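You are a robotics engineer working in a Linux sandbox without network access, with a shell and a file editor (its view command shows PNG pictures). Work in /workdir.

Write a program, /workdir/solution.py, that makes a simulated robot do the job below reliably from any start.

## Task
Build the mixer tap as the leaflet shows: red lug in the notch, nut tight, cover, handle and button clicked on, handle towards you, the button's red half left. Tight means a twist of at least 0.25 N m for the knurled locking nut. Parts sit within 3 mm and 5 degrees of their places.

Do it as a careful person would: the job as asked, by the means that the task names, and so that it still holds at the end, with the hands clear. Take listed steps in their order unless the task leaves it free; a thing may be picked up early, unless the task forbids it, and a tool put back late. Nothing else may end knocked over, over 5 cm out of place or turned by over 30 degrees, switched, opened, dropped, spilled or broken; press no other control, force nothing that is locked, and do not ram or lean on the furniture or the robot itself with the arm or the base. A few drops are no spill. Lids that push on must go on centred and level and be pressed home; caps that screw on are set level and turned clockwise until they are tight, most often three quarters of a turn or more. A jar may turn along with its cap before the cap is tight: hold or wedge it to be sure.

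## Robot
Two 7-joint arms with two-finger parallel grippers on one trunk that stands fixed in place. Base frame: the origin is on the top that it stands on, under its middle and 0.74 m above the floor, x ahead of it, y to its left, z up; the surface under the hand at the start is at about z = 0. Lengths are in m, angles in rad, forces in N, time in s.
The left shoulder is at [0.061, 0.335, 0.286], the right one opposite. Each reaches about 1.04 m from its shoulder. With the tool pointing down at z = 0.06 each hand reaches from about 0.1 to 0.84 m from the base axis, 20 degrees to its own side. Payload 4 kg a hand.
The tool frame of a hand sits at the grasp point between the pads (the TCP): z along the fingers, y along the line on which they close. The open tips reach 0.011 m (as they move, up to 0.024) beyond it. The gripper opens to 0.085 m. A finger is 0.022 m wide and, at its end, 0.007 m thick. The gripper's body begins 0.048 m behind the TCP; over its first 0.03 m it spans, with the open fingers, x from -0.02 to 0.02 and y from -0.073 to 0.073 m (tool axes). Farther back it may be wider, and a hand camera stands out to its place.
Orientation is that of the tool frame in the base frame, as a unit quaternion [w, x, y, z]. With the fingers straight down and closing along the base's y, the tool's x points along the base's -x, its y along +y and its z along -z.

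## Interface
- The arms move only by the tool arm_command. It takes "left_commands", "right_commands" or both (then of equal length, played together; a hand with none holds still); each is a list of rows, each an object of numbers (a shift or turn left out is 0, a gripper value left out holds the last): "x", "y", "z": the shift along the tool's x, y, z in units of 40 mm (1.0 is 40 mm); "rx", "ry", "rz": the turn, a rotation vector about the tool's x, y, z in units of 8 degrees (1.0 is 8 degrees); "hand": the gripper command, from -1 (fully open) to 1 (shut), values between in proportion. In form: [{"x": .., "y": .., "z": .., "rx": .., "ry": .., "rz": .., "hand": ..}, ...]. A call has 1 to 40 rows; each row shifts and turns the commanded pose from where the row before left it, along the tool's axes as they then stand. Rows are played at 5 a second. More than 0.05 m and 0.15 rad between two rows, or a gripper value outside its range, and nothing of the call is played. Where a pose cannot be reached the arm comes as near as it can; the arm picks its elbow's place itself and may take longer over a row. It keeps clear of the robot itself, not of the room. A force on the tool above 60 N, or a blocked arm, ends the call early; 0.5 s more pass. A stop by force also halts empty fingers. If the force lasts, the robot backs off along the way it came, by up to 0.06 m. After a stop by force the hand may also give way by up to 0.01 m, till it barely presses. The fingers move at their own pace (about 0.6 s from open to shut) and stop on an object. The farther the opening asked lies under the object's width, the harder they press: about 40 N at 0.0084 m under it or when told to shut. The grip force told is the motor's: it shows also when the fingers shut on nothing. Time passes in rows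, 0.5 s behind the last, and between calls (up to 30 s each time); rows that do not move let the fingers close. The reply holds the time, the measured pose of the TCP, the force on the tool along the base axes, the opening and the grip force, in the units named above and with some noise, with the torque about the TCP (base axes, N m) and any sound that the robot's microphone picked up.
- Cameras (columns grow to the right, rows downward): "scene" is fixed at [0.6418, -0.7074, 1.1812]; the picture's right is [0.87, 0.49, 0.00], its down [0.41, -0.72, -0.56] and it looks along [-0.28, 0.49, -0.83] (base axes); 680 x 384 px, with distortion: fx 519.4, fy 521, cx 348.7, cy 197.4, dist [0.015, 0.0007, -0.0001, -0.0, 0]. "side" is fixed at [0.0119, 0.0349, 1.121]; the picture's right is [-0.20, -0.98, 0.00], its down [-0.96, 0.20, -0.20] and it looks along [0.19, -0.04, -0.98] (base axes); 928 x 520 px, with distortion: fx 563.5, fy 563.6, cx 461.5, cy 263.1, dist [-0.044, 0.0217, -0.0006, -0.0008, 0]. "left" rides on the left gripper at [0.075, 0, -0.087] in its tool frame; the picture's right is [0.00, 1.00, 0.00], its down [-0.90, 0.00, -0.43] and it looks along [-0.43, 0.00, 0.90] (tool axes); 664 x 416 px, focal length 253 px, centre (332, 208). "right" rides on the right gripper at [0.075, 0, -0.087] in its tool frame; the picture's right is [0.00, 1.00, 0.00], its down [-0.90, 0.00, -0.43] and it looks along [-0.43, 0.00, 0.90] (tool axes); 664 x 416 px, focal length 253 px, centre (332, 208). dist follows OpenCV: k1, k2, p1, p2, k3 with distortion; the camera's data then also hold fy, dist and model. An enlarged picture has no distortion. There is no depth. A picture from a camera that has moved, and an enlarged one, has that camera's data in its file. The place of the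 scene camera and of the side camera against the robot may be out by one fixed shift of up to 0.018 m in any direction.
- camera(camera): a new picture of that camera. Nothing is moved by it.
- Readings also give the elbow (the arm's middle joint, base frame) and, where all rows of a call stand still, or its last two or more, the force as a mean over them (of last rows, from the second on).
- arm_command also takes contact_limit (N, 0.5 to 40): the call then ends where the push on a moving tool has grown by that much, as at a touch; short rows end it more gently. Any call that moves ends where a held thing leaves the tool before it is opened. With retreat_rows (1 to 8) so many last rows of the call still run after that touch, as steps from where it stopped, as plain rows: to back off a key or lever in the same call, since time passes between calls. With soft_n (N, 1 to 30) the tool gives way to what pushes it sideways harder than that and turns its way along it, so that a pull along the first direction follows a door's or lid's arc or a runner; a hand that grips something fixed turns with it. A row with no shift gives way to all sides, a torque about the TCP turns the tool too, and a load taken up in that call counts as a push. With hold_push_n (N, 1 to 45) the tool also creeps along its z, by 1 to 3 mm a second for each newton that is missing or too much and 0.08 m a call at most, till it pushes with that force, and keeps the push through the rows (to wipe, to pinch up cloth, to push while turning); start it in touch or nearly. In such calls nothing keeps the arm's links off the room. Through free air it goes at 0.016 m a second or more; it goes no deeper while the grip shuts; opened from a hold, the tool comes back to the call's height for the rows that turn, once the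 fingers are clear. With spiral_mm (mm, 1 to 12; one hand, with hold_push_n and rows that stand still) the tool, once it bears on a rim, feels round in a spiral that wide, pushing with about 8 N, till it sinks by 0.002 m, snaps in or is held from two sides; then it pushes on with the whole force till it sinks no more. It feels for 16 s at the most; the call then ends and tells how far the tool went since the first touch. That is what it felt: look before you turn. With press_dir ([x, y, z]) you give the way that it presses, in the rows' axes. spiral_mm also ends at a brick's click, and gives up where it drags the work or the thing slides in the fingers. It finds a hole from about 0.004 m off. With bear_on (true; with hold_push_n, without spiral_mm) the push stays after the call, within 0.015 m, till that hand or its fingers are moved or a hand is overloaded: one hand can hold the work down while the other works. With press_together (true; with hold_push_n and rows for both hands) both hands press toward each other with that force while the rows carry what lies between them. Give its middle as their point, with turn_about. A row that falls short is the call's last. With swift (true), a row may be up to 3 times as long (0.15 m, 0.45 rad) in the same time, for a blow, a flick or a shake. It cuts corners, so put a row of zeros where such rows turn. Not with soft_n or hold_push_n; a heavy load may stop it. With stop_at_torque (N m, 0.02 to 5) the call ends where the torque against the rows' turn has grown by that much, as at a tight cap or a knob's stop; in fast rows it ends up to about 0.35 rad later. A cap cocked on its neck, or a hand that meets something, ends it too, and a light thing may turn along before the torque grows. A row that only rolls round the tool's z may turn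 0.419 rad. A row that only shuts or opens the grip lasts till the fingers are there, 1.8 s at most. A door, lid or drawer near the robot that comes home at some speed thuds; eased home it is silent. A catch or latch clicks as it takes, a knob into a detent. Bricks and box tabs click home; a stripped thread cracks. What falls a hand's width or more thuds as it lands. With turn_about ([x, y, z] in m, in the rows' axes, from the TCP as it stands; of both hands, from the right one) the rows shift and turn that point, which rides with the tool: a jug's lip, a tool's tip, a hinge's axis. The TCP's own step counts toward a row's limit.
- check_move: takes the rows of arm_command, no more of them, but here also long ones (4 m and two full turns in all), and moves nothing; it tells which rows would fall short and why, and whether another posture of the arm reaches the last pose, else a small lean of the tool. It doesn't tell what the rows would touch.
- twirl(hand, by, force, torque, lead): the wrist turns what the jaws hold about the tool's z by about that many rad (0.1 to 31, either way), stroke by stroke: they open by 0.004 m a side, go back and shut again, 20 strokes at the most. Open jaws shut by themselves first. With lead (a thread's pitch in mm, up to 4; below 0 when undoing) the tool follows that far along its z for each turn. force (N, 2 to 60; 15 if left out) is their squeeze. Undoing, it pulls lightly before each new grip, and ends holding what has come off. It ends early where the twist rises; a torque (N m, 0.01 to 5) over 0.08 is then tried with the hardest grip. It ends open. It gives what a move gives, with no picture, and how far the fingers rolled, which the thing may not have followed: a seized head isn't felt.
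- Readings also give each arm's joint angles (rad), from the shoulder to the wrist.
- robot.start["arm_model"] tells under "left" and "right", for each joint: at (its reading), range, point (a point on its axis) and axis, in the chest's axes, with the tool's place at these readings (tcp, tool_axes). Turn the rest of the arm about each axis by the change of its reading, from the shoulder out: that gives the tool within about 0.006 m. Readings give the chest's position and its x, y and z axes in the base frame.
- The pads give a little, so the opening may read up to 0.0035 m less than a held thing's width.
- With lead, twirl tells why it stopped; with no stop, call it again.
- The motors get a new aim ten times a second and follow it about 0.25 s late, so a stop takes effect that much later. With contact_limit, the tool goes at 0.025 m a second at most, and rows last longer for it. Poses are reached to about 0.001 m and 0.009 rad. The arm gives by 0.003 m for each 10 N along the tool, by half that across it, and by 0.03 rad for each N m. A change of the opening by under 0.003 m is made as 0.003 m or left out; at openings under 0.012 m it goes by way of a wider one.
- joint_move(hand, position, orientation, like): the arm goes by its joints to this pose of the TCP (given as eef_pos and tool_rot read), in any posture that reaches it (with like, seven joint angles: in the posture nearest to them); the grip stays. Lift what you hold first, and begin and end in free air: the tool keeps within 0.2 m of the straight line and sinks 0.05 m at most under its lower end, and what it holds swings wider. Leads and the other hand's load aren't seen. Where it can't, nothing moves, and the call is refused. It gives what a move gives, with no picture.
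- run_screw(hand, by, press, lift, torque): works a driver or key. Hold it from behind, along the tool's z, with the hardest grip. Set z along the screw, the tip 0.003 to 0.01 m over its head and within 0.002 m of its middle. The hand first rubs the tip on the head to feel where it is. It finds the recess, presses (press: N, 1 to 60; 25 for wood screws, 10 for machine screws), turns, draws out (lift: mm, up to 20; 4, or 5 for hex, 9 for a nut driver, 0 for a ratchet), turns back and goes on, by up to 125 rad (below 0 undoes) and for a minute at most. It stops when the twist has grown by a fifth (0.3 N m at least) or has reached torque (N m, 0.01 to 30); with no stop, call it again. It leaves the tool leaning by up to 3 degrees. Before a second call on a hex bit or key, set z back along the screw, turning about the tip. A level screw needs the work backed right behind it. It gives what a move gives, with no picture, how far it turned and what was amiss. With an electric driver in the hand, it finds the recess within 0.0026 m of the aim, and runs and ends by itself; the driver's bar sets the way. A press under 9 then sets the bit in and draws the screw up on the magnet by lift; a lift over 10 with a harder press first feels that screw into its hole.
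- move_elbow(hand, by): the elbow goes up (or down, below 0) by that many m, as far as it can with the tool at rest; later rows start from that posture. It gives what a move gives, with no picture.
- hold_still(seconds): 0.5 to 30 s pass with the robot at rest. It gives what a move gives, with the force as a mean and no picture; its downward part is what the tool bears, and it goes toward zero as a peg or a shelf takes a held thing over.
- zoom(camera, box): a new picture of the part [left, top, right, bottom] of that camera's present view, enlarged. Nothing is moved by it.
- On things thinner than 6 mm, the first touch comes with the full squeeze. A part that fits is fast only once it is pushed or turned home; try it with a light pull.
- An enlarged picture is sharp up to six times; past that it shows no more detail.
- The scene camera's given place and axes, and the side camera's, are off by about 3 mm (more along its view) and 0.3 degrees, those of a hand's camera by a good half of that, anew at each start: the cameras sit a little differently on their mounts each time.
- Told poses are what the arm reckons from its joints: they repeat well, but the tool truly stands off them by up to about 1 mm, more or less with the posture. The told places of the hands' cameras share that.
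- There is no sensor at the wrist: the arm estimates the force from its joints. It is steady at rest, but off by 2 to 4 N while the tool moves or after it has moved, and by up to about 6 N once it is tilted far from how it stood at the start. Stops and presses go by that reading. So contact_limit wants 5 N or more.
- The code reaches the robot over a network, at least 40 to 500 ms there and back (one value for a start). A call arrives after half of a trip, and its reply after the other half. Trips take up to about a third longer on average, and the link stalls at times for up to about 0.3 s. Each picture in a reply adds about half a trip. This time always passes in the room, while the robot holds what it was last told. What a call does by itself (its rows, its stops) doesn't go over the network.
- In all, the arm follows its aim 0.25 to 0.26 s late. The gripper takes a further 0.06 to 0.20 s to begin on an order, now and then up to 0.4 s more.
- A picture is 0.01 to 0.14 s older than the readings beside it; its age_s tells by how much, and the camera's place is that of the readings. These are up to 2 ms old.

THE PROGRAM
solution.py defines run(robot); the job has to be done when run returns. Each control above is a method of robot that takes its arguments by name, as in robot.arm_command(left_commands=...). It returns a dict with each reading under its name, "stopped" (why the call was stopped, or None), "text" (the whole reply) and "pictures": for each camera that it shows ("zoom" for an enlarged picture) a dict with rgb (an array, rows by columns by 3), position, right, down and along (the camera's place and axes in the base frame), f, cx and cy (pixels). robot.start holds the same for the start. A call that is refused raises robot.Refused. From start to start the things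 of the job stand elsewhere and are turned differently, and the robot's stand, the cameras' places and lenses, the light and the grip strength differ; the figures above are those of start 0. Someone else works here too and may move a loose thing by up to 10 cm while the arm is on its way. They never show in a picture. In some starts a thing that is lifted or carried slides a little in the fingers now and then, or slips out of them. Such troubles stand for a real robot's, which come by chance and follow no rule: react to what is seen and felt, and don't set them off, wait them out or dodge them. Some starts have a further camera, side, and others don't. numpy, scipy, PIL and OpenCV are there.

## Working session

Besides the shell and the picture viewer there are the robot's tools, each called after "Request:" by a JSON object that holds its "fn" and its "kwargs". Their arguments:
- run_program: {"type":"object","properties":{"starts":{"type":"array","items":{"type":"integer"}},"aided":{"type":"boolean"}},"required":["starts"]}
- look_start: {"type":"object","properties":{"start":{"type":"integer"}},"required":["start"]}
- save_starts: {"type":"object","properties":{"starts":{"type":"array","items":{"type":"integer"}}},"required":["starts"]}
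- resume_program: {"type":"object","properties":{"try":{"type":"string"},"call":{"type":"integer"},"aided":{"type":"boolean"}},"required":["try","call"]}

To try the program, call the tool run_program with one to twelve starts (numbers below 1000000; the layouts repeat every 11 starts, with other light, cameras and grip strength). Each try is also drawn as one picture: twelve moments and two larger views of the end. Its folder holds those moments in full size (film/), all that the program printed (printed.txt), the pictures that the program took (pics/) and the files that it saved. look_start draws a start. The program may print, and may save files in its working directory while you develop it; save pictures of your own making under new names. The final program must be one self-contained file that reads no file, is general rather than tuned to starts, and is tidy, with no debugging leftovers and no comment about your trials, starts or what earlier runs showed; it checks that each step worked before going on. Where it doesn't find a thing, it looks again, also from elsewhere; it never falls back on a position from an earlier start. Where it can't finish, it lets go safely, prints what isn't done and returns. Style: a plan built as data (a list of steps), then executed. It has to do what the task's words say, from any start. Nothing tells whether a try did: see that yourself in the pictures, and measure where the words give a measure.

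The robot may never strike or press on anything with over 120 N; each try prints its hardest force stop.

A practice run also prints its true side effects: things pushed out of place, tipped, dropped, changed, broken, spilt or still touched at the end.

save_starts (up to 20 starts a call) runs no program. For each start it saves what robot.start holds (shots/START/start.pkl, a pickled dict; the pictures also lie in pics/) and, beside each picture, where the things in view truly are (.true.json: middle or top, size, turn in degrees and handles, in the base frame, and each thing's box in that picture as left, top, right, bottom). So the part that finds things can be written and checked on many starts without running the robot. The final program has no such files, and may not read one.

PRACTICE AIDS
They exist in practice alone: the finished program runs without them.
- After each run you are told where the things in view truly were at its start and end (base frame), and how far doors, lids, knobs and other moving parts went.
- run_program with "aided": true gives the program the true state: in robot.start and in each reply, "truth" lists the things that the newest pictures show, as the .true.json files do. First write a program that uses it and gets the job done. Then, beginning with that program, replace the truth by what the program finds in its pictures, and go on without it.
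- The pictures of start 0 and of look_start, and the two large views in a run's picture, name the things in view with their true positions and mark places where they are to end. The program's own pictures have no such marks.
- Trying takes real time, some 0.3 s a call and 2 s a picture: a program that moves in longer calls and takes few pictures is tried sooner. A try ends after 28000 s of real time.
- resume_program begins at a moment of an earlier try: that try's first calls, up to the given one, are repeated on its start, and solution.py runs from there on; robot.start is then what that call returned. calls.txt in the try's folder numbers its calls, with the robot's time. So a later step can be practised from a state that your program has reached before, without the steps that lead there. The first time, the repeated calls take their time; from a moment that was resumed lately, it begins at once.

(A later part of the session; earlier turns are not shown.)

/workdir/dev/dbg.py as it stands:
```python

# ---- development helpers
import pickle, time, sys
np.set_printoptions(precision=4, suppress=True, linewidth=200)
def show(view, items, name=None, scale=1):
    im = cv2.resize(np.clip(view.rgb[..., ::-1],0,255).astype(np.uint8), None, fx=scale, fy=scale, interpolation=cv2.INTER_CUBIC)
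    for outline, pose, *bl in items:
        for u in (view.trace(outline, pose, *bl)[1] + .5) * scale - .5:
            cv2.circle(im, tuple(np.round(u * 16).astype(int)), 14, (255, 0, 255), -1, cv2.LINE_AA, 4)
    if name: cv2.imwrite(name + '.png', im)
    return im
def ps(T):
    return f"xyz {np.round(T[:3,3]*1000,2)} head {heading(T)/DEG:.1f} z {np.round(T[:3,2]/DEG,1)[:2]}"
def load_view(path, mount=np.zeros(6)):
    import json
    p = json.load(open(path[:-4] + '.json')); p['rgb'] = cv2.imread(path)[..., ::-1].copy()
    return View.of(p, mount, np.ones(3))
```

```bash
cd /workdir && wc -l src/*.py dev/*.py && cat mk.sh build.sh && head -c 14000 runs/015_start1/printed.txt
```

```text
    95 src/10_head.py
    64 src/15_colour.py
   187 src/20_vision.py
   233 src/30_parts.py
   188 src/40_arm.py
   117 src/50_room.py
    59 src/60_mover.py
   402 src/70_job.py
    57 dev/base0.py
    17 dev/dbg.py
    33 dev/e2.py
    20 dev/e3.py
    53 dev/explore1.py
    47 dev/geo.py
    76 dev/hooks.py
    27 dev/lib.py
    18 dev/mont.py
    32 dev/prof.py
     8 dev/t1.py
     6 dev/t2.py
    17 dev/t3.py
    30 dev/t4.py
    18 dev/t5.py
    26 dev/t6.py
    14 dev/t7.py
    15 dev/t8.py
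    24 dev/x1.py
    35 dev/x2.py
    73 dev/x3.py
    17 dev/x4.py
    23 dev/x5.py
    74 dev/xlib.py
    23 dev/y1.py
  2128 total
#!/bin/bash
# dev build; extra python lines as arguments
cd /workdir; cat src/[1-9]*.py dev/dbg.py dev/hooks.py > solution.py; for l in "$@"; do echo "$l" >> solution.py; done; python3 -m py_compile solution.py && rm -rf __pycache__; python3 -m pyflakes solution.py 2>/dev/null | head
#!/bin/bash
# usage: build.sh files...  -> solution.py
cd /workdir; cat "$@" > solution.py; python3 -m py_compile solution.py && rm -rf __pycache__
=== 2 gasket on the body (call 0, t 109, real 21)
   #1 t111 r arm_c2  p[203.5 -48.8 290.7] F[ 0.5  0.1 -0.1] w85.1 
   #2 t118 l joint0  p[174.8 529.4 370. ] F[ 1.4 -1.1 -0.2] w85.1 
   #4 t129 r joint0  p[182.5 313.1 289.9] F[ 1.6 -0.5 -0.7] w85.1 
  take right cost 5.99 yaw 36 lean 0 swivel -0.00
arrive err to aim [0.06 0.03 0.55] rel G [0.06 0.03 0.55] 0.37 [ 0.7  0.  -0.2]
zero err to aim [-0.14 -0.27 -0.15] rel G [-0.14 -0.27 -0.15] 0.37 [ 0.9  0.  -0.5]
zero err to aim [-0.14 -0.27 -0.25] rel G [-0.14 -0.27 -0.25] 0.37 [ 0.9 -0.1 -0.6]
zero err to aim [-0.14 -0.27 -0.15] rel G [-0.14 -0.27 -0.15] 0.37 [ 1.  -0.1 -0.6]
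   #10 t138 r hold_0 {'seconds': 1} p[182.  312.8 108.7] F[ 0.9 -0.1 -0.6] w16.3 
still err to aim [-0.14 -0.27 -0.15] rel G [-0.14 -0.27 -0.15] 0.37 [ 0.9 -0.1 -0.6]
   #11 t139 r hold_0 {'seconds': 1} p[182.  312.8 108.6] F[ 0.9 -0.1 -0.7] w16.3 
still err to aim [-0.14 -0.27 -0.25] rel G [-0.14 -0.27 -0.25] 0.37 [ 0.9 -0.1 -0.7]
[1, 0, 0] err to aim [ 0.06  0.03 -0.35] rel G [ 1.06  0.03 -0.35] 0.24 [ 1.1 -0.6 -0.2]
[1, 0, 0] err to aim [-0.04 -0.47 -0.75] rel G [ 1.96 -0.47 -0.75] 0.29 [ 1.1 -0.4 -1. ]
[-1, 0, 0] err to aim [-0.44  0.13  0.05] rel G [0.56 0.13 0.05] 0.37 [ 0.5  0.5 -0.3]
[-1, 0, 0] err to aim [-0.04 -0.37 -0.15] rel G [-0.04 -0.37 -0.15] 0.37 [0.3 0.1 0.1]
[0, 0.5, 0] err to aim [-0.44  0.13  0.25] rel G [-0.44  0.63  0.25] 0.37 [0.3 0.  0.4]
[0, 0.5, 0] err to aim [-0.24 -0.67  0.25] rel G [-0.24  0.33  0.25] 0.37 [ 0.6 -0.2  0.5]
[0, -0.5, 0] err to aim [-0.24 -0.27  0.05] rel G [-0.24  0.23  0.05] 0.24 [ 0.5 -0.1  0.5]
[0, -0.5, 0] err to aim [-0.24  0.33  0.15] rel G [-0.24  0.33  0.15] 0.37 [ 0.6 -0.2  0.5]
[0, 0, 0.5] err to aim [-0.24  0.33 -0.35] rel G [-0.24  0.33  0.15] 0.37 [ 0.6 -0.2  0.5]
[0, 0, 0.5] err to aim [-0.04  0.23  0.05] rel G [-0.04  0.23  1.05] 0.37 [0.4 0.3 0.2]
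[0, 0, -0.5] err to aim [-0.04  0.13  0.45] rel G [-0.04  0.13  0.95] 0.37 [0.4 0.2 0.2]
[0, 0, -0.5] err to aim [-0.04  0.23 -0.05] rel G [-0.04  0.23 -0.05] 0.24 [0.7 0.3 0.1]
[0, 0, -5] err to aim [ 0.26 -0.27 -0.45] rel G [ 0.26 -0.27 -5.45] 0.37 [ 1.5 -0.5  0.2]
[0, 0, -5] err to aim [0.46 0.03 0.55] rel G [ 0.46  0.03 -9.45] 0.24 [0.3 1.3 0.5]
[0, 0, 5] err to aim [-0.54  0.03 -0.05] rel G [-0.54  0.03 -5.05] 0.24 [0.5 0.7 0. ]
[0, 0, 5] err to aim [ 0.46 -0.07  0.05] rel G [ 0.46 -0.07  0.05] 0.24 [0.3 0.1 0.6]
3 more rows [1, 0, 0] err to aim [-0.64  0.13 -0.05] rel G [ 0.36  0.13 -0.05] 0.37 [0.2 0.2 0.6]
3 more rows [-1, 0, 0] err to aim [ 0.36  0.13 -0.05] rel G [ 0.36  0.13 -0.05] 0.37 [0.2 0.1 0.6]
3 more rows [0, 0, -5] err to aim [ 0.16  0.23 -0.25] rel G [ 0.16  0.23 -5.25] 0.37 [0.  0.9 0. ]
3 more rows [0, 0, 5] err to aim [ 0.16 -0.07 -0.15] rel G [ 0.16 -0.07 -0.15] 0.24 [ 0.1  0.8 -0.6]
    f001_lying_gasket q 0.00 xyz [163.76 329.16   0.27] head 95.9 z [-0.  0.] | d [-4.9 -2.5  0.3] 0.0deg
    f002_lying_gasket q 0.68 xyz [167.61 330.46  13.63] head 91.6 z [-0.  0.] | d [-1.  -1.2 -0.3] 4.3deg
   #35 t168 r arm_c6 {'contact_limit': 6} p[181.4 312.7  38. ] F[-0.1 -1.8  6. ] w16.7 
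touch None [ 0.3  0.9 -0.1] [-0.1 -1.8  6. ]
0 8 closed [ 0.4  0.4 -0.1] [0.5 0.1 6. ] 0.0091 4.1
   #38 t176 r hold_0 {'seconds': 4} p[180.9 311.8  45.7] F[ 1.2  0.2 -0.4] w9.1 
   lifted None 0.0091 3.3
    f003_lying_gasket q 0.00 xyz [163.94 328.19  -0.18] head 91.6 z [-0.  0.] | d [-3.7 -2.3  0.2] 0.0deg
    f004_lying_gasket q 0.69 xyz [167.79 329.41  13.55] head -85.4 z [ 0. -0.] | d [ 0.2 -1.1 -0.1] 177.1deg
   #44 t184 r arm_c6 {'contact_limit': 6} p[181.5 311.4  37.9] F[1.4 1.3 0.8] w16.7 stopped in row 6 (right hand): the force on the tool changed by as much as was asked; the commanded pose now lies on the row's line, as far along as the tool got
touch stopped in row 6 (right hand): the force on the tool changed [ 0.2  0.6 -0.1] [1.4 1.3 0.8]
0 6 closed [0.3 0.7 0.3] [2.4 0.9 1.1] 0.0087 8.8
   #47 t192 r hold_0 {'seconds': 4} p[181.  310.4  46.3] F[ 1.2  0.6 -0.2] w8.7 
   lifted None 0.0087 8.3
    f005_lying_gasket q 0.00 xyz [164.51 326.81  -0.29] head 94.6 z [ 0. -0.] | d [-3.3 -2.6  0.2] 0.0deg
    f006_lying_gasket q 0.71 xyz [168.23 328.01  13.75] head 94.6 z [0. 0.] | d [ 0.4 -1.4  0.2] 0.0deg
   #53 t200 r arm_c7 {'contact_limit': 6} p[181.1 309.3  38.1] F[2.2 0.1 0.9] w17.5 stopped in row 7 (right hand): the force on the tool changed by as much as was asked; the commanded pose now lies on the row's line, as far along as the tool got
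touch stopped in row 7 (right hand): the force on the tool changed [-0.6 -0.1 -0.1] [2.2 0.1 0.9]
0.5 8 closed [-0.4 -1.   0.1] [ 1.5  0.6 -0.3] 0.0087 4.7
   #57 t209 r hold_0 {'seconds': 4} p[182.2 309.2  46. ] F[ 0.8 -0.2  0.4] w8.7 
   lifted None 0.0087 4.9
    f007_lying_gasket q 0.00 xyz [165.79 325.13  -0.1 ] head 94.6 z [0. 0.] | d [-2.4 -2.9  0.1] 0.0deg
    f008_lying_gasket q 0.64 xyz [169.39 326.55  13.75] head 96.0 z [0. 0.] | d [ 1.2 -1.5  0. ] 1.4deg
   #63 t217 r arm_c7 {'contact_limit': 6} p[183.1 307.7  38.4] F[ 1.2 -1.4  0.5] w16.3 stopped in row 7 (right hand): the force on the tool changed by as much as was asked; the commanded pose now lies on the row's line, as far along as the tool got
touch stopped in row 7 (right hand): the force on the tool changed [ 0.2 -0.2  0.2] [ 1.2 -1.4  0.5]
0 0 closed [ 0.1 -0.   0.3] [ 1.1 -1.2  0.6] 0.0087 32.9
   #66 t224 r hold_0 {'seconds': 4} p[183.  307.4  45.7] F[ 0.9 -0.5 -0.5] w8.7 
   lifted None 0.0087 32.9
    f009_lying_gasket q 0.00 xyz [166.38 324.3   -0.07] head 96.0 z [0. 0.] | d [-3.  -2.2  0.2] 0.0deg
    f010_lying_gasket q 0.65 xyz [170.05 325.82  13.76] head 97.2 z [0. 0.] | d [ 0.7 -0.7  0. ] 1.2deg
   #72 t233 r arm_c6 {'contact_limit': 6} p[183.9 307.3  38.1] F[ 0.  -0.6  1.2] w16.7 stopped in row 6 (right hand): the force on the tool changed by as much as was asked; the commanded pose now lies on the row's line, as far along as the tool got
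touch stopped in row 6 (right hand): the force on the tool changed [ 0.4  0.1 -0.1] [ 0.  -0.6  1.2]
0.5 6 closed [ 0.4 -0.1 -0. ] [ 0.1 -0.7  0.6] 0.0087 8.8
   #76 t242 r hold_0 {'seconds': 4} p[183.7 306.3  45.8] F[ 0.5  0.2 -0.1] w8.7 
   lifted None 0.0087 8.5
    f011_lying_gasket q 0.00 xyz [166.94 322.45  -0.01] head 97.2 z [0. 0.] | d [-3.1 -3.4  0.2] 0.0deg
    f012_lying_gasket q 0.64 xyz [170.58 323.99  13.8 ] head 94.3 z [0. 0.] | d [ 0.5 -1.8  0. ] 2.9deg
   #82 t250 r arm_c7 {'contact_limit': 6} p[183.5 305.   38.1] F[0.4 0.4 1.2] w16.3 stopped in row 7 (right hand): the force on the tool changed by as much as was asked; the commanded pose now lies on the row's line, as far along as the tool got
touch stopped in row 7 (right hand): the force on the tool changed [-0.6 -0.4 -0.2] [0.4 0.4 1.2]
1 8 closed [-0.2 -0.7  1.1] [0.3 1.6 0.8] 0.0087 5.1
   #86 t258 r hold_0 {'seconds': 4} p[184.8 305.3  46. ] F[ 0.8  0.7 -1.1] w8.7 
   lifted None 0.0087 4.5
=== 3 plinth ring on the gasket (call 88, t 261, real 66)
=== 4 lower slide ring on (call 88, t 261, real 66)
=== 5 spout on (call 88, t 261, real 66)
=== 6 upper slide ring on (call 88, t 261, real 66)
=== 7 cartridge in, its red lug in the notch (call 88, t 261, real 66)
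=== 8 nut tight (call 88, t 261, real 66)
=== 9 dome cover clicked on (call 88, t 261, real 66)
=== 10 handle clicked on, towards the robot (call 88, t 261, real 66)
=== 11 button clicked on, red half left (call 88, t 261, real 66)
=== 12 hands clear (call 88, t 261, real 66)
The tap is built.
```

```bash
cd /workdir && cat src/10_head.py src/15_colour.py src/20_vision.py
```

```text
"""Builds the mixer tap of the leaflet with two arms and their hand cameras.

Poses are 4x4 matrices in the base frame. A part's own frame has its origin in the middle of its
underside, z along its axis and x towards its mark: the lug, the spout's nose, the lever, the red half.
"""
from dataclasses import dataclass, replace
from functools import cached_property
from itertools import product

import cv2
import numpy as np
from scipy.optimize import least_squares
from scipy.spatial.transform import Rotation

MM = 1e-3
DEG = np.pi / 180
UP = np.array([0.0, 0.0, 1.0])


class Setback(Exception):
    """A move or a check failed; the step may be tried again."""


# ---------------------------------------------------------------- geometry

def frame(position=(0, 0, 0), rotation=np.eye(3)):
    pose = np.eye(4)
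    pose[:3, :3], pose[:3, 3] = rotation, position
    return pose


def twist(six):
    """The pose for a shift (first three values) and a rotation vector (last three)."""
    return frame(six[:3], Rotation.from_rotvec(six[3:]).as_matrix())


def spin(axis, angle):
    """Rotation matrices about axis 0, 1 or 2, for one angle or an array of them."""
    angle = np.asarray(angle, float)
    i, j = (axis + 1) % 3, (axis + 2) % 3
    matrix = np.zeros(angle.shape + (3, 3))
    matrix[..., axis, axis] = 1
    matrix[..., i, i] = matrix[..., j, j] = np.cos(angle)
    matrix[..., j, i], matrix[..., i, j] = np.sin(angle), -np.sin(angle)
    return matrix


def turned(angle, axis=2):
    return frame(rotation=spin(axis, angle))


def raised(pose, height):
    return frame(UP * height) @ pose


def carried(pose, points):
    return np.atleast_2d(points) @ np.swapaxes(pose[..., :3, :3], -1, -2) + pose[..., None, :3, 3]


def unit(vectors):
    return vectors / np.maximum(np.linalg.norm(vectors, axis=-1, keepdims=True), 1e-12)


def wrapped(angle, period=2 * np.pi):
    return (angle + period / 2) % period - period / 2


def heading(pose):
    return np.arctan2(pose[1, 0], pose[0, 0])


def tilt(pose):
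    return np.arccos(np.clip(pose[2, 2], -1, 1))


def apart(a, b):
    """Distance and angle between two poses."""
    return np.linalg.norm(a[:3, 3] - b[:3, 3]), Rotation.from_matrix(a[:3, :3].T @ b[:3, :3]).magnitude()


def circle(radius, height=0.0, count=72):
    angles = np.linspace(0, 2 * np.pi, count, endpoint=False)
    return np.column_stack([radius * np.cos(angles), radius * np.sin(angles), np.full(count, height)])


def hand_down(position, yaw, pitch=0.0, roll=0.0):
    """The tool pointing down, its camera on the side given by yaw; pitch leans the wrist away from that side."""
    return frame(position, spin(2, yaw) @ np.diag([1.0, -1.0, -1.0]) @ spin(1, pitch) @ spin(0, roll))


def grid(*values):
    """Every combination of the values, one array for each."""
    return [axis.ravel() for axis in np.meshgrid(*values, indexing="ij")]


# ---------------------------------------------------------------- colours

TABLE_COLOUR = np.array([84.0, 100.0, 89.5])


def hues(colours):
    """By how much green outweighs red, and blue (log ratios)."""
    logs = np.log(colours + 4)
    return logs[..., 1] - logs[..., 0], logs[..., 1] - logs[..., 2]


def ramp(values, zero, one):
    return np.clip((values - zero) / (one - zero), 0, 1)


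def colour_gain(rgb, otherwise):
    """The gain that gives the green table its standard colour, if enough of it is in the picture."""
    smooth = cv2.GaussianBlur(rgb.astype(np.float32), (0, 0), 1.5)
    a, b = hues(smooth)
    green = (a > 0) & (b > 0) & (a + b > 0.23) & (a + b < 0.6) & (smooth[..., 1] > 45)
    return TABLE_COLOUR / np.median(smooth[green], axis=0) if green.mean() > 0.1 else otherwise


def table(colours):
    a, b = hues(colours)
    return ramp(np.hypot(np.minimum(a - 0.17, (a - 0.17) / 2), (b - 0.11) / 1.5), 0.11, 0.06) * ramp(b, 0.03, 0.06)


def steel(colours):
    a, b = hues(colours)
    return ramp(np.hypot(a, b / 1.5), 0.25, 0.15) * (1 - table(colours)) * (colours[..., 1] > 0)


def white(colours):
    return steel(colours) * ramp(colours[..., 1], 90, 140)


def black(colours):
    return steel(colours) * ramp(colours[..., 1], 110, 80)


def brass(colours):
    a, b = hues(colours)
    return ramp(b, 0.06, 0.2) * ramp(a, 0.12, 0.04)


def wood(colours):
    a, b = hues(colours)
    return ramp(b, 0.04, 0.14) * ramp(a, -0.03, -0.15)


def no_wood(colours):
    return 1 - wood(colours)


def red(colours):
    a, b = hues(colours)
    return ramp(-a - np.maximum(b, 0), 0.1, 0.5)


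def blue(colours):
    return ramp(-hues(colours)[1], 0.05, 0.3)


# ---------------------------------------------------------------- pictures and edge fitting

ALL, NEAR, FAR = 0, 1, -1


@dataclass(frozen=True)
class Outline:
    """The edges that a thing shows from above, in its own frame and in mm."""
    circles: tuple = ()     # radius, height, the side (seen from the camera) on which it shows
    rods: tuple = ()        # radius and end points of cylinders, which show their silhouettes
    lines: tuple = ()       # pairs of end points

    def seen_from(self, eye):
        """Points on the edges and their tangents, for a camera at eye."""
        points, tangents = [], []
        for radius, height, side in self.circles:
            ring = circle(radius * MM, height * MM, int(np.clip(3.5 * radius, 24, 84)))
            ring = ring[side * (unit(ring[:, :2]) @ unit(eye[:2])) >= 0.2 * abs(side)]
            points.append(ring)
            tangents.append(unit(np.cross(UP, ring)))
        lines = [np.array(line) * MM for line in self.lines]
        for radius, *ends in self.rods:
            ends = np.array(ends) * MM
            axis = unit(ends[1] - ends[0])
            sight = eye - ends[0] - axis * ((eye - ends[0]) @ axis)
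            share = radius * MM / np.linalg.norm(sight)
            for sign in (-1, 1) if share < 0.5 else ():
                normal = share * unit(sight) + sign * np.sqrt(1 - share ** 2) * np.cross(axis, unit(sight))
                lines.append(ends + radius * MM * normal)
        for start, end in lines:
            count = int(np.clip(np.linalg.norm(end - start) / MM, 4, 30))
            points.append(np.linspace(start, end, count))
            tangents.append(np.tile(unit(end - start), (count, 1)))
        return np.vstack(points), np.vstack(tangents)


class View:
    """An undistorted picture and the pose of the camera that took it."""

    def __init__(self, rgb, pose, f, centre):
        self.rgb, self.pose, self.f, self.centre = rgb, pose, f, np.array(centre, float)
        self.eye, self.size = pose[:3, 3], np.array(rgb.shape[1::-1])

    @classmethod
    def of(cls, picture, mount, gain):
        axes = Rotation.from_matrix(np.column_stack([picture[key] for key in ("right", "down", "along")]))
        pose = frame(picture["position"], axes.as_matrix()) @ twist(mount)
        return cls((picture["rgb"] * gain).astype(np.float32), pose, picture["f"], (picture["cx"], picture["cy"]))

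    @classmethod
    def from_above(cls, views, pixel=MM):
        """Joins pictures from one place into one that looks straight down, where level circles are round."""
        eye = views[0].eye
        half = int(1.3 * eye[2] / pixel)
        whole = cls(np.zeros((2 * half, 2 * half, 3), np.float32), hand_down(eye, 0), eye[2] / pixel, (half, half))
        for view in views:
            warp = view.lens @ view.pose[:3, :3].T @ whole.pose[:3, :3] @ np.linalg.inv(whole.lens)
            cv2.warpPerspective(view.rgb, warp, whole.rgb.shape[:2], whole.rgb,
                                cv2.INTER_LINEAR | cv2.WARP_INVERSE_MAP, cv2.BORDER_TRANSPARENT)
        return whole

    @property
    def lens(self):
        return np.array([[self.f, 0, self.centre[0]], [0, self.f, self.centre[1]], [0, 0, 1]])

    def project(self, points):
        local = (np.asarray(points) - self.eye) @ self.pose[:3, :3]
        return self.centre + self.f * local[..., :2] / np.maximum(local[..., 2:], 1e-3)

    def ray(self, pixels):
        flat = (np.asarray(pixels, float) - self.centre) / self.f
        return np.concatenate([flat, np.ones(flat.shape[:-1] + (1,))], axis=-1) @ self.pose[:3, :3].T

    def on_level(self, pixels, height):
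        rays = self.ray(pixels)
        return self.eye + rays * (height - self.eye[2]) / rays[..., 2:]

    def holds(self, pixels, margin=2):
        return np.all((pixels >= margin) & (pixels < self.size - margin), axis=-1)

    def sample(self, image, pixels):
        flat = np.asarray(pixels, np.float32).reshape(-1, np.shape(pixels)[-2], 2)
        values = cv2.remap(image, flat, None, cv2.INTER_LINEAR)
        return values.reshape(np.shape(pixels)[:-1] + image.shape[2:])

    def colours(self, points):
        return self.sample(self.smooth, self.project(points))

    @cached_property
    def smooth(self):
        return cv2.GaussianBlur(self.rgb, (0, 0), 1.0)

    @cached_property
    def bare(self):
        return table(self.smooth)

    @cached_property
    def slopes(self):
        """The colour gradients along the columns and rows, in units of the picture's grain."""
        level = np.sqrt(self.smooth + 8)
        across, down = cv2.Sobel(level, cv2.CV_32F, 1, 0), cv2.Sobel(level, cv2.CV_32F, 0, 1)
        size = np.sqrt((across ** 2 + down ** 2).sum(-1))
        grain = max(np.percentile(size[size > 0], 35), 0.1)
        return across / grain, down / grain

    @cached_property
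    def directions(self):
        """Cosine and sine of twice the edge direction, fading to zero where there is no edge."""
        across, down = self.slopes
        xx, yy, xy = (across ** 2).sum(-1), (down ** 2).sum(-1), (across * down).sum(-1)
        return cv2.GaussianBlur(np.dstack([xx - yy, 2 * xy]) / (xx + yy + 16)[..., None], (0, 0), 0.8)

    def trace(self, outline, pose, blockers=()):
        """The outline's unhidden points in the base frame, their pixels and the normals there."""
        points, tangents = outline.seen_from(np.linalg.solve(pose, np.append(self.eye, 1))[:3])
        points = carried(pose, points)
        pixels = self.project(points)
        along = unit(self.project(points + tangents @ pose[:3, :3].T * 1e-4) - pixels)
        shown = self.holds(pixels)
        for blocker in blockers:
            hull = cv2.convexHull(self.project(blocker).astype(np.float32))
            shown &= np.array([cv2.pointPolygonTest(hull, tuple(pixel), False) < 0 for pixel in pixels.tolist()])
        return points[shown], pixels[shown], along[shown, ::-1] * [1, -1]

    def nearest_edges(self, pixels, normals, span):
        """For each pixel, the offset along its normal to the likeliest edge, and the trust in it (0 to 1)."""
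        steps = np.arange(-span - 0.5, span + 1, 0.5)
        probes = pixels[:, None] + steps[:, None] * normals[:, None]
        across, down = (self.sample(slope, probes) for slope in self.slopes)
        nx, ny = normals[:, None, :1], normals[:, None, 1:]
        strength = np.linalg.norm(across * nx + down * ny, axis=-1)
        sideways = np.linalg.norm(down * nx - across * ny, axis=-1)
        before, middle, after = strength[:, :-2], strength[:, 1:-1], strength[:, 2:]
        trust = (middle >= before) * (middle > after) * middle ** 2 / (middle ** 2 + 4 * sideways[:, 1:-1] ** 2 + 9)
        best = np.arange(len(pixels)), np.argmax(trust * np.exp(-0.5 * (steps[1:-1] / span) ** 2), axis=1)
        bend = np.minimum(before[best] - 2 * middle[best] + after[best], -1e-6)
        return steps[1:-1][best[1]] + np.clip(0.25 * (before[best] - after[best]) / bend, -0.5, 0.5), trust[best]


def scan(view, outline, guesses, reach, level=True, blockers=()):
    """The guess, shifted by up to reach across the line of sight (or on its level), that best meets the edges."""
    distance = np.linalg.norm(guesses[0][:3, 3] - view.eye)
    span = int(np.ceil(reach * view.f / distance))
    padded = cv2.copyMakeBorder(view.directions, *[span + 1] * 4, cv2.BORDER_CONSTANT)
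    windows = np.lib.stride_tricks.sliding_window_view(padded[1:, 1:], (2 * span + 1,) * 2, axis=(0, 1))
    best = (-np.inf, guesses[0])
    for guess in guesses:
        points, pixels, normals = view.trace(outline, guess, blockers)
        if len(points) < 10:
            continue
        doubled = np.column_stack([normals[:, 0] ** 2 - normals[:, 1] ** 2, 2 * normals[:, 0] * normals[:, 1]])
        score = np.zeros(windows.shape[3:], np.float32)
        for (column, row), (cosine, sine) in zip(np.round(pixels).astype(int), doubled.tolist()):
            score += cosine * windows[row, column, 0] + sine * windows[row, column, 1]
        _, top, _, where = cv2.minMaxLoc(score / len(points))
        if top > best[0]:
            middle = points.mean(0)
            pixel = view.project(middle) + np.array(where) - span
            moved = (view.on_level(pixel, middle[2]) if level
                     else view.eye + view.ray(pixel) * ((middle - view.eye) @ view.pose[:3, 2]))
            best = (top, frame(moved - middle) @ guess)
    return best[1]


def refine(view, outline, pose, doubt, blockers=(), axes=np.eye(3)):
    """Fits the pose to the edges; doubt holds the spread of its shift along the axes and of its turn about them.

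    Returns the pose and the share of the outline that lies on an edge.
    """
    both = np.kron(np.eye(2), axes)
    stiffness, change = both @ np.diag(1 / np.asarray(doubt, float) ** 2) @ both.T, np.zeros(6)
    for span in (4, 4, 3, 3, 2, 2, 2, 1.5):
        points, pixels, normals = view.trace(outline, pose, blockers)
        if len(points) < 10:
            return pose, 0.0
        offsets, trust = view.nearest_edges(pixels, normals, span)
        pivot = points.mean(0)
        pull = np.stack([((view.project(points + step) - pixels) * normals).sum(-1) / 1e-5
                         for step in np.eye(3) * 1e-5], axis=-1)
        rows = np.hstack([pull, np.cross(points - pivot, pull)])
        weighted = rows.T * (trust / (1 + (3 * offsets / span) ** 2))
        step = np.linalg.solve(weighted @ rows + stiffness, weighted @ offsets - stiffness @ change)
        change += step
        pose = frame(pivot) @ twist(step) @ frame(-pivot) @ pose
    return pose, float(np.mean(trust * (np.abs(offsets) < 1.2)))
```

```bash
cd /workdir && cat src/30_parts.py src/40_arm.py
```

```text
# ---------------------------------------------------------------- the parts

def ring(radius, height):
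    return circle(radius, height, 24)


def bar(start, end):
    return np.linspace(start, end, 24)


def mirrored(start, end):
    """A line and its mirror image on the part's other side."""
    return (start, end), (np.multiply(start, (1, -1, 1)), np.multiply(end, (1, -1, 1)))


def rectangle(x, y, height):
    """The sides of a level rectangle, short of its corners."""
    return (*mirrored((-0.85 * x, y, height), (0.85 * x, y, height)),
            *(((end, -0.85 * y, height), (end, 0.85 * y, height)) for end in (x, -x)))


def sectors(middles, reach):
    return tuple(middle + turn for middle in middles for turn in range(-reach, reach + 1, 15))


@dataclass(frozen=True)
class Grip:
    """A way to hold a part; lengths are in mm, angles in degrees."""
    width: float
    tips: float                         # height of the fingers' lowest corner in the part's frame
    turns: tuple = tuple(range(0, 360, 15))
    lean: float = 24
    offset: float = 0                   # of the TCP from the part's axis, along the line of closing
    play: float = 16                    # how much wider the fingers come and go
    felt: bool = False                  # the tips first touch what the part lies on

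    def poses(self):
        """Tool poses in the part's frame, and the lean of each."""
        turns, leans = grid(np.array(self.turns) * DEG, np.array([0, -1, 1, -2, 2, -3, 3]) / 3 * self.lean * DEG)
        back = frame((0, self.offset * MM, -tip_reach(self.width * MM)))
        return np.array([hand_down(UP * (self.tips + 11 * abs(np.sin(lean))) * MM, turn, lean) @ back
                         for turn, lean in zip(turns, leans)]), leans


@dataclass(frozen=True, eq=False)
class Kind:
    """How one sort of part looks and is held when it lies in one way; lengths are in mm and in its own frame."""
    name: str
    radius: float
    height: float
    outline: Outline
    paints: tuple                       # colour tests, each with the points at which it holds
    grip: Grip = None
    marks: tuple = ()                   # paints that tell which way the part is turned
    limb: tuple = ()                    # balls that cover what stands out from the round body
    rise: float = 0                     # of its origin above the table
    tip: float = 0                      # degrees by which its x dips
    ground: tuple = ()                  # paints of what it lies on

    @property
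    def top(self):
        return np.array([0, 0, self.outline.circles[0][1] * MM])

    @property
    def stance(self):
        return frame(UP * self.rise * MM, spin(1, self.tip * DEG))

    @property
    def limb_balls(self):
        return np.reshape(self.limb, (-1, 4)) * MM


def on_rest(kind, grip):
    """The thin ring as it lies on the rest's two rails, its x along them."""
    rails = (*mirrored((-14, 11, 0), (14, 11, 0)), *mirrored((-9, 16, 0), (9, 16, 0)))
    beside = np.vstack([bar((-32, y, -14), (32, y, -14)) for y in (-30, 30)])
    return replace(kind, rise=14, grip=grip, outline=replace(kind.outline, lines=rails),
                   ground=((wood, ring(8, 0)), (no_wood, beside)))


BLOCK = Outline(lines=rectangle(54.5, 74.5, 30))
BODY = Kind("tap body", 20.6, 118,
            Outline(((19.45, 118, ALL), (18.1, 118, ALL), (17.1, 117, ALL), (20.45, 116.4, ALL), (20.6, 106, NEAR))),
            ((brass, ring(18.8, 118)), (brass, ring(9, 118))))
GASKET = Kind("gasket", 28, 4, Outline(((28, 4, ALL), (22.3, 4, ALL), (21.05, 2.8, ALL), (28, 0, NEAR))),
              ((black, ring(25, 4)),), Grip(9, 0.4, lean=6, offset=23, play=8, felt=True),
              ground=((no_wood, ring(8, 4)),))
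PLINTH = Kind("plinth ring", 29, 13, Outline(((26, 13, ALL), (21.1, 13, ALL), (29, 10.1, ALL))),
              ((steel, ring(23.5, 13)),), Grip(58, 1.2), ground=((no_wood, ring(8, 13)),))
SLIDE = Kind("slide ring", 26, 4.5, Outline(((26, 4.5, ALL), (22.3, 4.5, ALL), (21.05, 3.3, ALL), (26, 0, NEAR))),
             ((white, ring(24, 4.5)),), Grip(52, 0.3, lean=6, felt=True), ground=((no_wood, ring(8, 4)),))
SPOUT = Kind("spout", 26, 50, Outline(((26, 50, ALL), (21.1, 50, ALL)), rods=((9, (50, 0, 31), (130, 0, 54.5)),)),
             ((steel, ring(23.5, 50)),), Grip(52, 20, sectors((0, 180), 30), lean=30),
             marks=((steel, bar((45, 0, 33), (130, 0, 57))),),
             limb=(*np.linspace((40, 0, 28, 10), (160, 0, 63, 10), 8), (169, 0, 56, 10), (169, 0, 41, 10)),
             rise=0.5, tip=1)
CARTRIDGE = Kind("cartridge", 16.5, 72,
                 Outline(((12, 54.5, ALL), (16.5, 40, NEAR), (12.2, 40, NEAR)),
                         ((16.5, (0, 0, 3), (0, 0, 39)), (12.1, (0, 0, 41), (0, 0, 54))), rectangle(4.4, 4.4, 72)),
                 ((white, ring(9, 55)), (blue, ring(14.5, 40))), Grip(9, 56.5, sectors((0, 90, 180, 270), 0), lean=36),
                 marks=((red, bar((18.2, -3.5, 40), (18.2, 3.5, 40))),))
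NUT = Kind("nut", 24.8, 15, Outline(((23.8, 15, ALL), (13, 15, ALL), (24.8, 14, ALL))),
           ((brass, ring(18.5, 15)),), Grip(49.6, 2.5, lean=30))
DOME = Kind("dome cover", 28.8, 24.5, Outline(((26.5, 20.5, ALL), (13.4, 24.5, ALL))),
            ((steel, ring(19, 23.5)),), Grip(57.6, 2.5))
HANDLE = Kind("handle", 20, 34, Outline(((19.5, 26, ALL), (3.9, 33, ALL)), lines=mirrored((28, 7, 27), (82, 7, 34))),
              ((steel, ring(12, 27)), (white, ring(1.5, 34))), Grip(40, 5, sectors((0, 180), 30), lean=30),
              marks=((steel, bar((28, 0, 27), (82, 0, 34))),), limb=tuple(np.linspace((28, 0, 22, 9), (82, 0, 29, 9), 5)))
BUTTON = Kind("button", 10, 11.3, Outline(((8.25, 11.3, ALL), (10, 9.3, ALL)), lines=(((0, -7, 11.3), (0, 7, 11.3)),)),
              ((lambda c: red(c) + blue(c), ring(5, 11.3)),), Grip(20, 1.5),
              marks=((red, bar((3, -6, 11.3), (3, 6, 11.3))), (blue, bar((-3, -6, 11.3), (-3, 6, 11.3)))))
KINDS = (BODY, GASKET, on_rest(GASKET, GASKET.grip), PLINTH, SLIDE, on_rest(SLIDE, Grip(52, -6, sectors((0, 180), 15))),
         SPOUT, replace(SPOUT, rise=5.4, tip=12.3), CARTRIDGE, NUT, DOME, HANDLE, BUTTON)


# ---------------------------------------------------------------- finding the parts in pictures

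@dataclass
class Sighting:
    kind: Kind
    pose: np.ndarray
    score: float
    eye: np.ndarray

    @property
    def top(self):
        return carried(self.pose, self.kind.top)[0]

    def miss(self, points):
        """By how much the line of sight misses the nearest of the points."""
        return np.linalg.norm(np.cross(points - self.eye, unit(self.top - self.eye)), axis=-1).min()


def painted(view, paints, poses):
    """How well the picture's colours agree with the paints, from 0 to 1, for a pose or an array of poses."""
    return np.prod([test(view.colours(carried(poses, points * MM))).mean(-1) for test, points in paints], axis=0)


def turns_of(view, kind, pose, paints):
    """The pose turned about the vertical in the ways that suit the paints; a mark out of sight faces away."""
    pivot, angles = carried(pose, kind.top)[0], np.arange(0, 360, 3) * DEG
    poses = np.array([frame(pivot) @ turned(angle) @ frame(-pivot) @ pose for angle in angles])
    agreement = painted(view, paints, poses)
    if agreement.max() < 0.15:
        agreement = poses[:, :2, 0] @ unit((pivot - view.eye)[:2])
    best = np.argsort(-agreement)[:30]
    return poses[best[agreement[best] >= 0.85 * agreement.max()]]


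def lying(view, kind, guess, reach):
    """Fits a part that lies within reach of the guess, turned any way."""
    pose = scan(view, Outline(kind.outline.circles), [guess], reach)
    if kind.marks or kind.rise:
        pose = scan(view, kind.outline, turns_of(view, kind, pose, kind.marks or kind.ground), 2 * MM)
    rocking = 0.02 if kind.tip else 1e-4
    pose, quality = refine(view, kind.outline, pose, (3 * MM, 3 * MM, 0.3 * MM, rocking, rocking, 0.05))
    paints = kind.paints + kind.ground + (kind.marks if kind.limb else ())
    return Sighting(kind, pose, quality * painted(view, paints, pose), view.eye)


def round_spots(view, kind, count=7):
    """Poses at which a view from above shows circles as large as the kind's first two, with table around them."""
    top = carried(kind.stance, kind.top)[0]
    scale = view.f / (view.eye[2] - top[2]) * MM
    radii = [radius * scale for radius, _, side in kind.outline.circles[:2] if side == ALL]
    half = int(max(radii)) + 3
    across, down = np.meshgrid(*[np.arange(-half, half + 1.0)] * 2)
    distance, angle = np.hypot(across, down), np.arctan2(down, across)
    band = sum(np.exp(-0.5 * (distance - radius) ** 2) for radius in radii)
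    response = sum(cv2.filter2D(view.directions[..., axis], -1, band * wave(2 * angle) / band.sum())
                   for axis, wave in enumerate((np.cos, np.sin)))
    response *= ramp(cv2.blur(view.bare, (220, 220)), 0.03, 0.15)
    for _ in range(count):
        _, strength, _, pixel = cv2.minMaxLoc(response)
        if strength > 0.15:
            yield frame(view.on_level(pixel, top[2]) - top) @ kind.stance
        cv2.circle(response, pixel, 12, 0, -1)


def sightings(view, names):
    found = [lying(view, kind, guess, 2 * MM) for kind in KINDS if kind.name in names
             for guess in round_spots(view, kind)]
    return [sighting for sighting in found if sighting.score > 0.2]


def agreed(found, names):
    """At most one sighting for each entry of names: those that most views agree on, no two on the same spot."""
    groups = []
    for sighting in sorted(found, key=lambda each: -each.score):
        group = next((group for group in groups if group[0].kind is sighting.kind
                      and np.linalg.norm(group[0].top - sighting.top) < 14 * MM), None)
        if group is None:
            groups.append([sighting])
        elif all(other.eye is not sighting.eye for other in group):
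            group.append(sighting)
    names, chosen = list(names), []
    for group in sorted(groups, key=lambda group: -sum(each.score ** 2 for each in group)):
        best = group[0]
        if best.kind.name in names and best.score > 0.35 and all(best.miss(other.top) > 18 * MM for other in chosen):
            names.remove(best.kind.name)
            chosen.append(best)
    return chosen


def sighted(view, kind, guess, reach):
    """Fits an upright part at close range, where its size tells how far away it is."""
    away = unit(carried(guess, kind.top)[0] - view.eye)
    guesses = [frame(away * depth) @ guess for depth in np.arange(-reach, reach, 1.5 * MM)]
    pose = scan(view, kind.outline, guesses, reach, level=False)
    return refine(view, kind.outline, pose, (5 * MM, 5 * MM, 5 * MM, 1e-5, 1e-5, 1e-5))


def gripped(view, kind, expected, tool):
    """Fits a part between the fingers: it may have slid along their pads, or turned on them."""
    pivot, axes = tool[:3, 3], tool[:3, :3]
    guesses = [frame(pivot + unit(pivot - view.eye) * depth * MM) @ twist(np.append([0, 0, 0], axes[:, 1] * lean * DEG))
               @ frame(-pivot) @ expected for depth in (0, -2, 2, -4, 4, -7, 7) for lean in (0, -4, 4, -9, 9)]
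    pose = scan(view, Outline(kind.outline.circles), guesses, 8 * MM, level=False)
    if kind.marks:
        pose = scan(view, kind.outline, [pose @ turned(angle * DEG) for angle in range(-16, 17, 2)], MM, level=False)
    return refine(view, kind.outline, pose, (2 * MM, 2 * MM, 2 * MM, 0.01, 0.03, 0.03), axes=axes)


def seated(view, kind, expected, reach):
    """Fits a part on the tap's axis, up to reach above its place."""
    top = carried(expected, kind.top)[0]
    tube = [np.vstack([circle(20.5 * MM, top[2]), circle(20.5 * MM, BODY.height * MM)]) + top * [1, 1, 0]]
    blockers = tube if top[2] < 0.11 else ()
    guesses = [raised(expected, height) for height in np.arange(-3 * MM, reach, 1.5 * MM)]
    pose = scan(view, Outline(kind.outline.circles), guesses, 0.7 * MM, blockers=blockers)
    if kind.marks:
        pose = scan(view, kind.outline, turns_of(view, kind, pose, kind.marks), 0.5 * MM, blockers=blockers)
    return refine(view, kind.outline, pose, (0.3 * MM, 0.3 * MM, 2 * MM, 0.01, 0.01, 0.05), blockers)
# ---------------------------------------------------------------- arms

CAMERA = frame((0.075, 0, -0.087), np.column_stack([(0, 1, 0), (-0.903, 0, -0.4297), (-0.4297, 0, 0.903)]))
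CAMERA_F, CAMERA_SIZE = 252.7, np.array([664, 416])
FULL_OPENING = 0.085
SWIVELS = np.array([0.0, 0.45, -0.45, 0.9, -0.9])


def tip_reach(opening):
    """How far the finger tips stand beyond the TCP; they swing forward as they close."""
    return np.sqrt(0.0575 ** 2 - (opening / 2 - 0.0055) ** 2) - 0.033


def balls(places, radius):
    places = np.asarray(places, float)
    return np.concatenate([places, np.broadcast_to(radius, places.shape[:-1])[..., None]], axis=-1)


def carried_balls(pose, local):
    return balls(carried(pose, local[:, :3]), local[:, 3])


def hand_balls(opening):
    """Balls (x, y, z, radius) in the tool frame that cover the fingers, the camera and the wrist."""
    tip, pad = tip_reach(opening) / MM, opening / 2 / MM
    finger = [(x, pad + 3.5, tip - back, 4) for x in (-7, 0, 7) for back in (4, 13)]
    finger += [(0, pad + 10, tip - 29, 11), (0, pad + 14, tip - 47, 15), (0, 43 + pad / 4, -63, 20), (0, 18, -66, 20)]
    rest = [(0, 0, -100, 40), (0, 0, -140, 46), (0, 0, -195, 46), (0, 0, -250, 48), (0, 0, -310, 55),
            (75, 0, -87, 27), (58, 22, -150, 28), (58, -22, -150, 28)]
    return np.vstack([finger, np.multiply(finger, (1, -1, 1, 1)), rest]) * MM


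class Arm:
    """One arm: its kinematics, its moves and its camera."""

    def __init__(self, robot, name, readings):
        self.robot, self.name, self.readings = robot, name, readings
        self.aim, self.mount, self.tap = self.pose, np.zeros(6), None
        self.gain = colour_gain(robot.start["pictures"][name]["rgb"], np.ones(3))
        model = robot.start["arm_model"][name]
        points, axes = np.array(model["point"] + [model["tcp"]]), unit(np.array(model["axis"]))
        for joint, angle in enumerate(model["at"]):
            undo = Rotation.from_rotvec(-angle * axes[joint])
            points[joint + 1:] = undo.apply(points[joint + 1:] - points[joint]) + points[joint]
            axes[joint + 1:] = axes[joint + 1:] @ undo.as_matrix().T
        self.signs, self.range = np.round(axes.sum(1)), np.array(model["range"])
        self.shoulder = np.append(points[0, :2], points[1, 2]) + readings["chest position"]
        self.lengths = np.diff(points[[1, 3, 5, 7], 2])

    def reading(self, name):
        return np.array(self.readings[f"{self.name}_{name}"], float)

    @property
    def pose(self):
        return frame(self.reading("eef_pos"), Rotation.from_quat(np.roll(self.reading("tool_rot"), -1)).as_matrix())

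    @property
    def opening(self):
        return float(self.reading("gripper_width"))

    @property
    def joints(self):
        return self.reading("joint angles")

    def chain(self, joints):
        """Elbow, wrist and tool pose for joint angles."""
        angles, rotation, place, places = joints * self.signs, np.eye(3), self.shoulder, []
        for link, length in enumerate(self.lengths):
            rotation = rotation @ spin(2, angles[..., 2 * link]) @ spin(1, angles[..., 2 * link + 1])
            place = place + length * rotation[..., 2]
            places.append(place)
        tool = np.zeros(place.shape[:-1] + (4, 4))
        tool[..., :3, :3], tool[..., :3, 3], tool[..., 3, 3] = rotation @ spin(2, angles[..., 6] + np.pi), place, 1
        return places[0], places[1], tool

    def link_balls(self, joints):
        """Balls (x, y, z, radius) along the upper arm and the forearm."""
        elbow, wrist, _ = self.chain(joints)
        places = [self.shoulder + (elbow - self.shoulder) * share for share in (0.4, 0.6, 0.8, 1)]
        places += [elbow + (wrist - elbow) * share for share in (0.25, 0.5, 0.75)]
        return balls(np.stack(places, axis=-2), 0.06)

    def all_balls(self, joints):
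        hand = carried_balls(self.chain(joints)[2], hand_balls(self.opening))
        return np.concatenate([self.link_balls(joints), hand], axis=-2)

    def solve(self, poses, swivel):
        """Joint angles for poses at a swivel of the upper arm, and how far they stay from the joints' ends."""
        upper, fore, hand = self.lengths
        x, y, z = np.moveaxis(poses[..., :3, 3] - hand * poses[..., :3, 2] - self.shoulder, -1, 0)
        bend = np.arccos(np.clip((x * x + y * y + z * z - upper ** 2 - fore ** 2) / (2 * upper * fore), -1, 1))
        out, along = fore * np.sin(bend), upper + fore * np.cos(bend)
        square = x * x + y * y - (out * np.sin(swivel)) ** 2
        ahead = np.sqrt(np.maximum(square, 0))
        pan = wrapped(np.arctan2(y, x) - np.arctan2(out * np.sin(swivel), ahead))
        lift = np.arctan2(ahead, z) - np.arctan2(out * np.cos(swivel), along)
        forearm = spin(2, pan) @ spin(1, lift) @ spin(2, swivel) @ spin(1, bend)
        rest = np.swapaxes(forearm, -1, -2) @ poses[..., :3, :3] @ spin(2, np.pi)
        side = np.where(rest[..., 0, 2] < 0, -1, 1)
        joints = self.signs * np.stack(np.broadcast_arrays(
            pan, lift, swivel, bend, np.arctan2(side * rest[..., 1, 2], side * rest[..., 0, 2]),
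            side * np.arccos(np.clip(rest[..., 2, 2], -1, 1)),
            np.arctan2(side * rest[..., 2, 1], -side * rest[..., 2, 0])), axis=-1)
        slack = np.minimum(joints - self.range[:, 0], self.range[:, 1] - joints).min(-1)
        return joints, np.where(square > 0, np.minimum(slack, bend - 0.25), -1)

    def call(self, control, **arguments):
        reply = getattr(self.robot, control)(**arguments)
        self.readings.update(reply)
        return reply

    def rows(self, goal, step, angle_step=0.14):
        """Rows of arm_command that lead from the present aim straight to the goal."""
        distance, angle = apart(self.aim, goal)
        count = max(1, int(np.ceil(max(distance / step, angle / angle_step))))
        turn = Rotation.from_matrix(self.aim[:3, :3].T @ goal[:3, :3]).as_rotvec() / count
        shift = self.aim[:3, :3].T @ (goal[:3, 3] - self.aim[:3, 3]) / count
        return [dict(zip(("x", "y", "z", "rx", "ry", "rz"),
                         np.append(Rotation.from_rotvec(-row * turn).apply(shift) / 0.04, turn / (8 * DEG)).tolist()))
                for row in range(count)]

    def play(self, rows, **options):
        return self.call("arm_command", **{f"{self.name}_commands": rows}, **options)

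    def line(self, goal, step=0.035, **options):
        """Moves straight to the goal; returns why the move stopped early, or None."""
        step = max(step, apart(self.aim, goal)[0] / 39.5)
        stopped = self.play(self.rows(goal, step), **options)["stopped"]
        distance, angle = apart(self.pose, goal)
        short = not options and (distance > 4 * MM or angle > 2 * DEG)
        self.aim = self.pose if stopped or short else goal
        return stopped or ("the arm fell short" if short else None)

    def move(self, goal, **options):
        stopped = self.line(goal, **options)
        if stopped:
            raise Setback(stopped)

    def check(self, goal):
        """The robot's verdict on the straight way to the goal."""
        return self.robot.check_move(**{f"{self.name}_commands": self.rows(goal, 4, 7)})["text"]

    def settle(self, goal):
        """Goes to the goal and takes out the error that the readings show."""
        self.move(goal, step=0.02)
        for _ in range(3):
            distance, angle = apart(self.pose, goal)
            if distance < 0.35 * MM and angle < 0.35 * DEG:
                break
            self.line(goal @ np.linalg.inv(self.pose) @ self.aim)

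    def swing(self, goal, joints):
        """Goes to the goal by the joints; tells whether the robot took the order."""
        quaternion = np.roll(Rotation.from_matrix(goal[:3, :3]).as_quat(), 1)
        try:
            stopped = self.call("joint_move", hand=self.name, position=goal[:3, 3].tolist(),
                                orientation=quaternion.tolist(), like=np.asarray(joints).tolist())["stopped"]
        except self.robot.Refused:
            return False
        self.aim = self.pose if stopped else goal
        return True

    def set_opening(self, opening):
        self.play([{"hand": float(np.clip(1 - 2 * opening / FULL_OPENING, -1, 1))}])

    def picture(self):
        picture = self.robot.camera(camera=self.name)["pictures"][self.name]
        self.gain = colour_gain(picture["rgb"], self.gain)
        return View.of(picture, self.mount, self.gain)

    def enlarged(self, middle, half):
        middle = np.clip(middle, half, CAMERA_SIZE - half)
        box = np.round(np.append(middle - half, middle + half)).astype(int).tolist()
        return View.of(self.robot.zoom(camera=self.name, box=box)["pictures"]["zoom"], self.mount, self.gain)

    def tiles(self):
        """Enlarged pictures that together cover the view above the fingers' joints."""
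        return [self.enlarged(CAMERA_SIZE * middle, CAMERA_SIZE * 0.175)
                for middle in product((0.175, 0.5, 0.825), (0.175, 0.5))]

    def zoom(self, point, radius):
        """An enlarged picture of the ball of this radius around the point."""
        local = np.linalg.solve(self.pose @ CAMERA, np.append(point, 1))[:3]
        middle = CAMERA_SIZE / 2 + CAMERA_F * local[:2] / local[2]
        half = CAMERA_SIZE / 2 * np.clip(CAMERA_F * radius * np.linalg.norm(local) / local[2] ** 2 / 208, 1 / 6, 1)
        return self.enlarged(middle, half)
```

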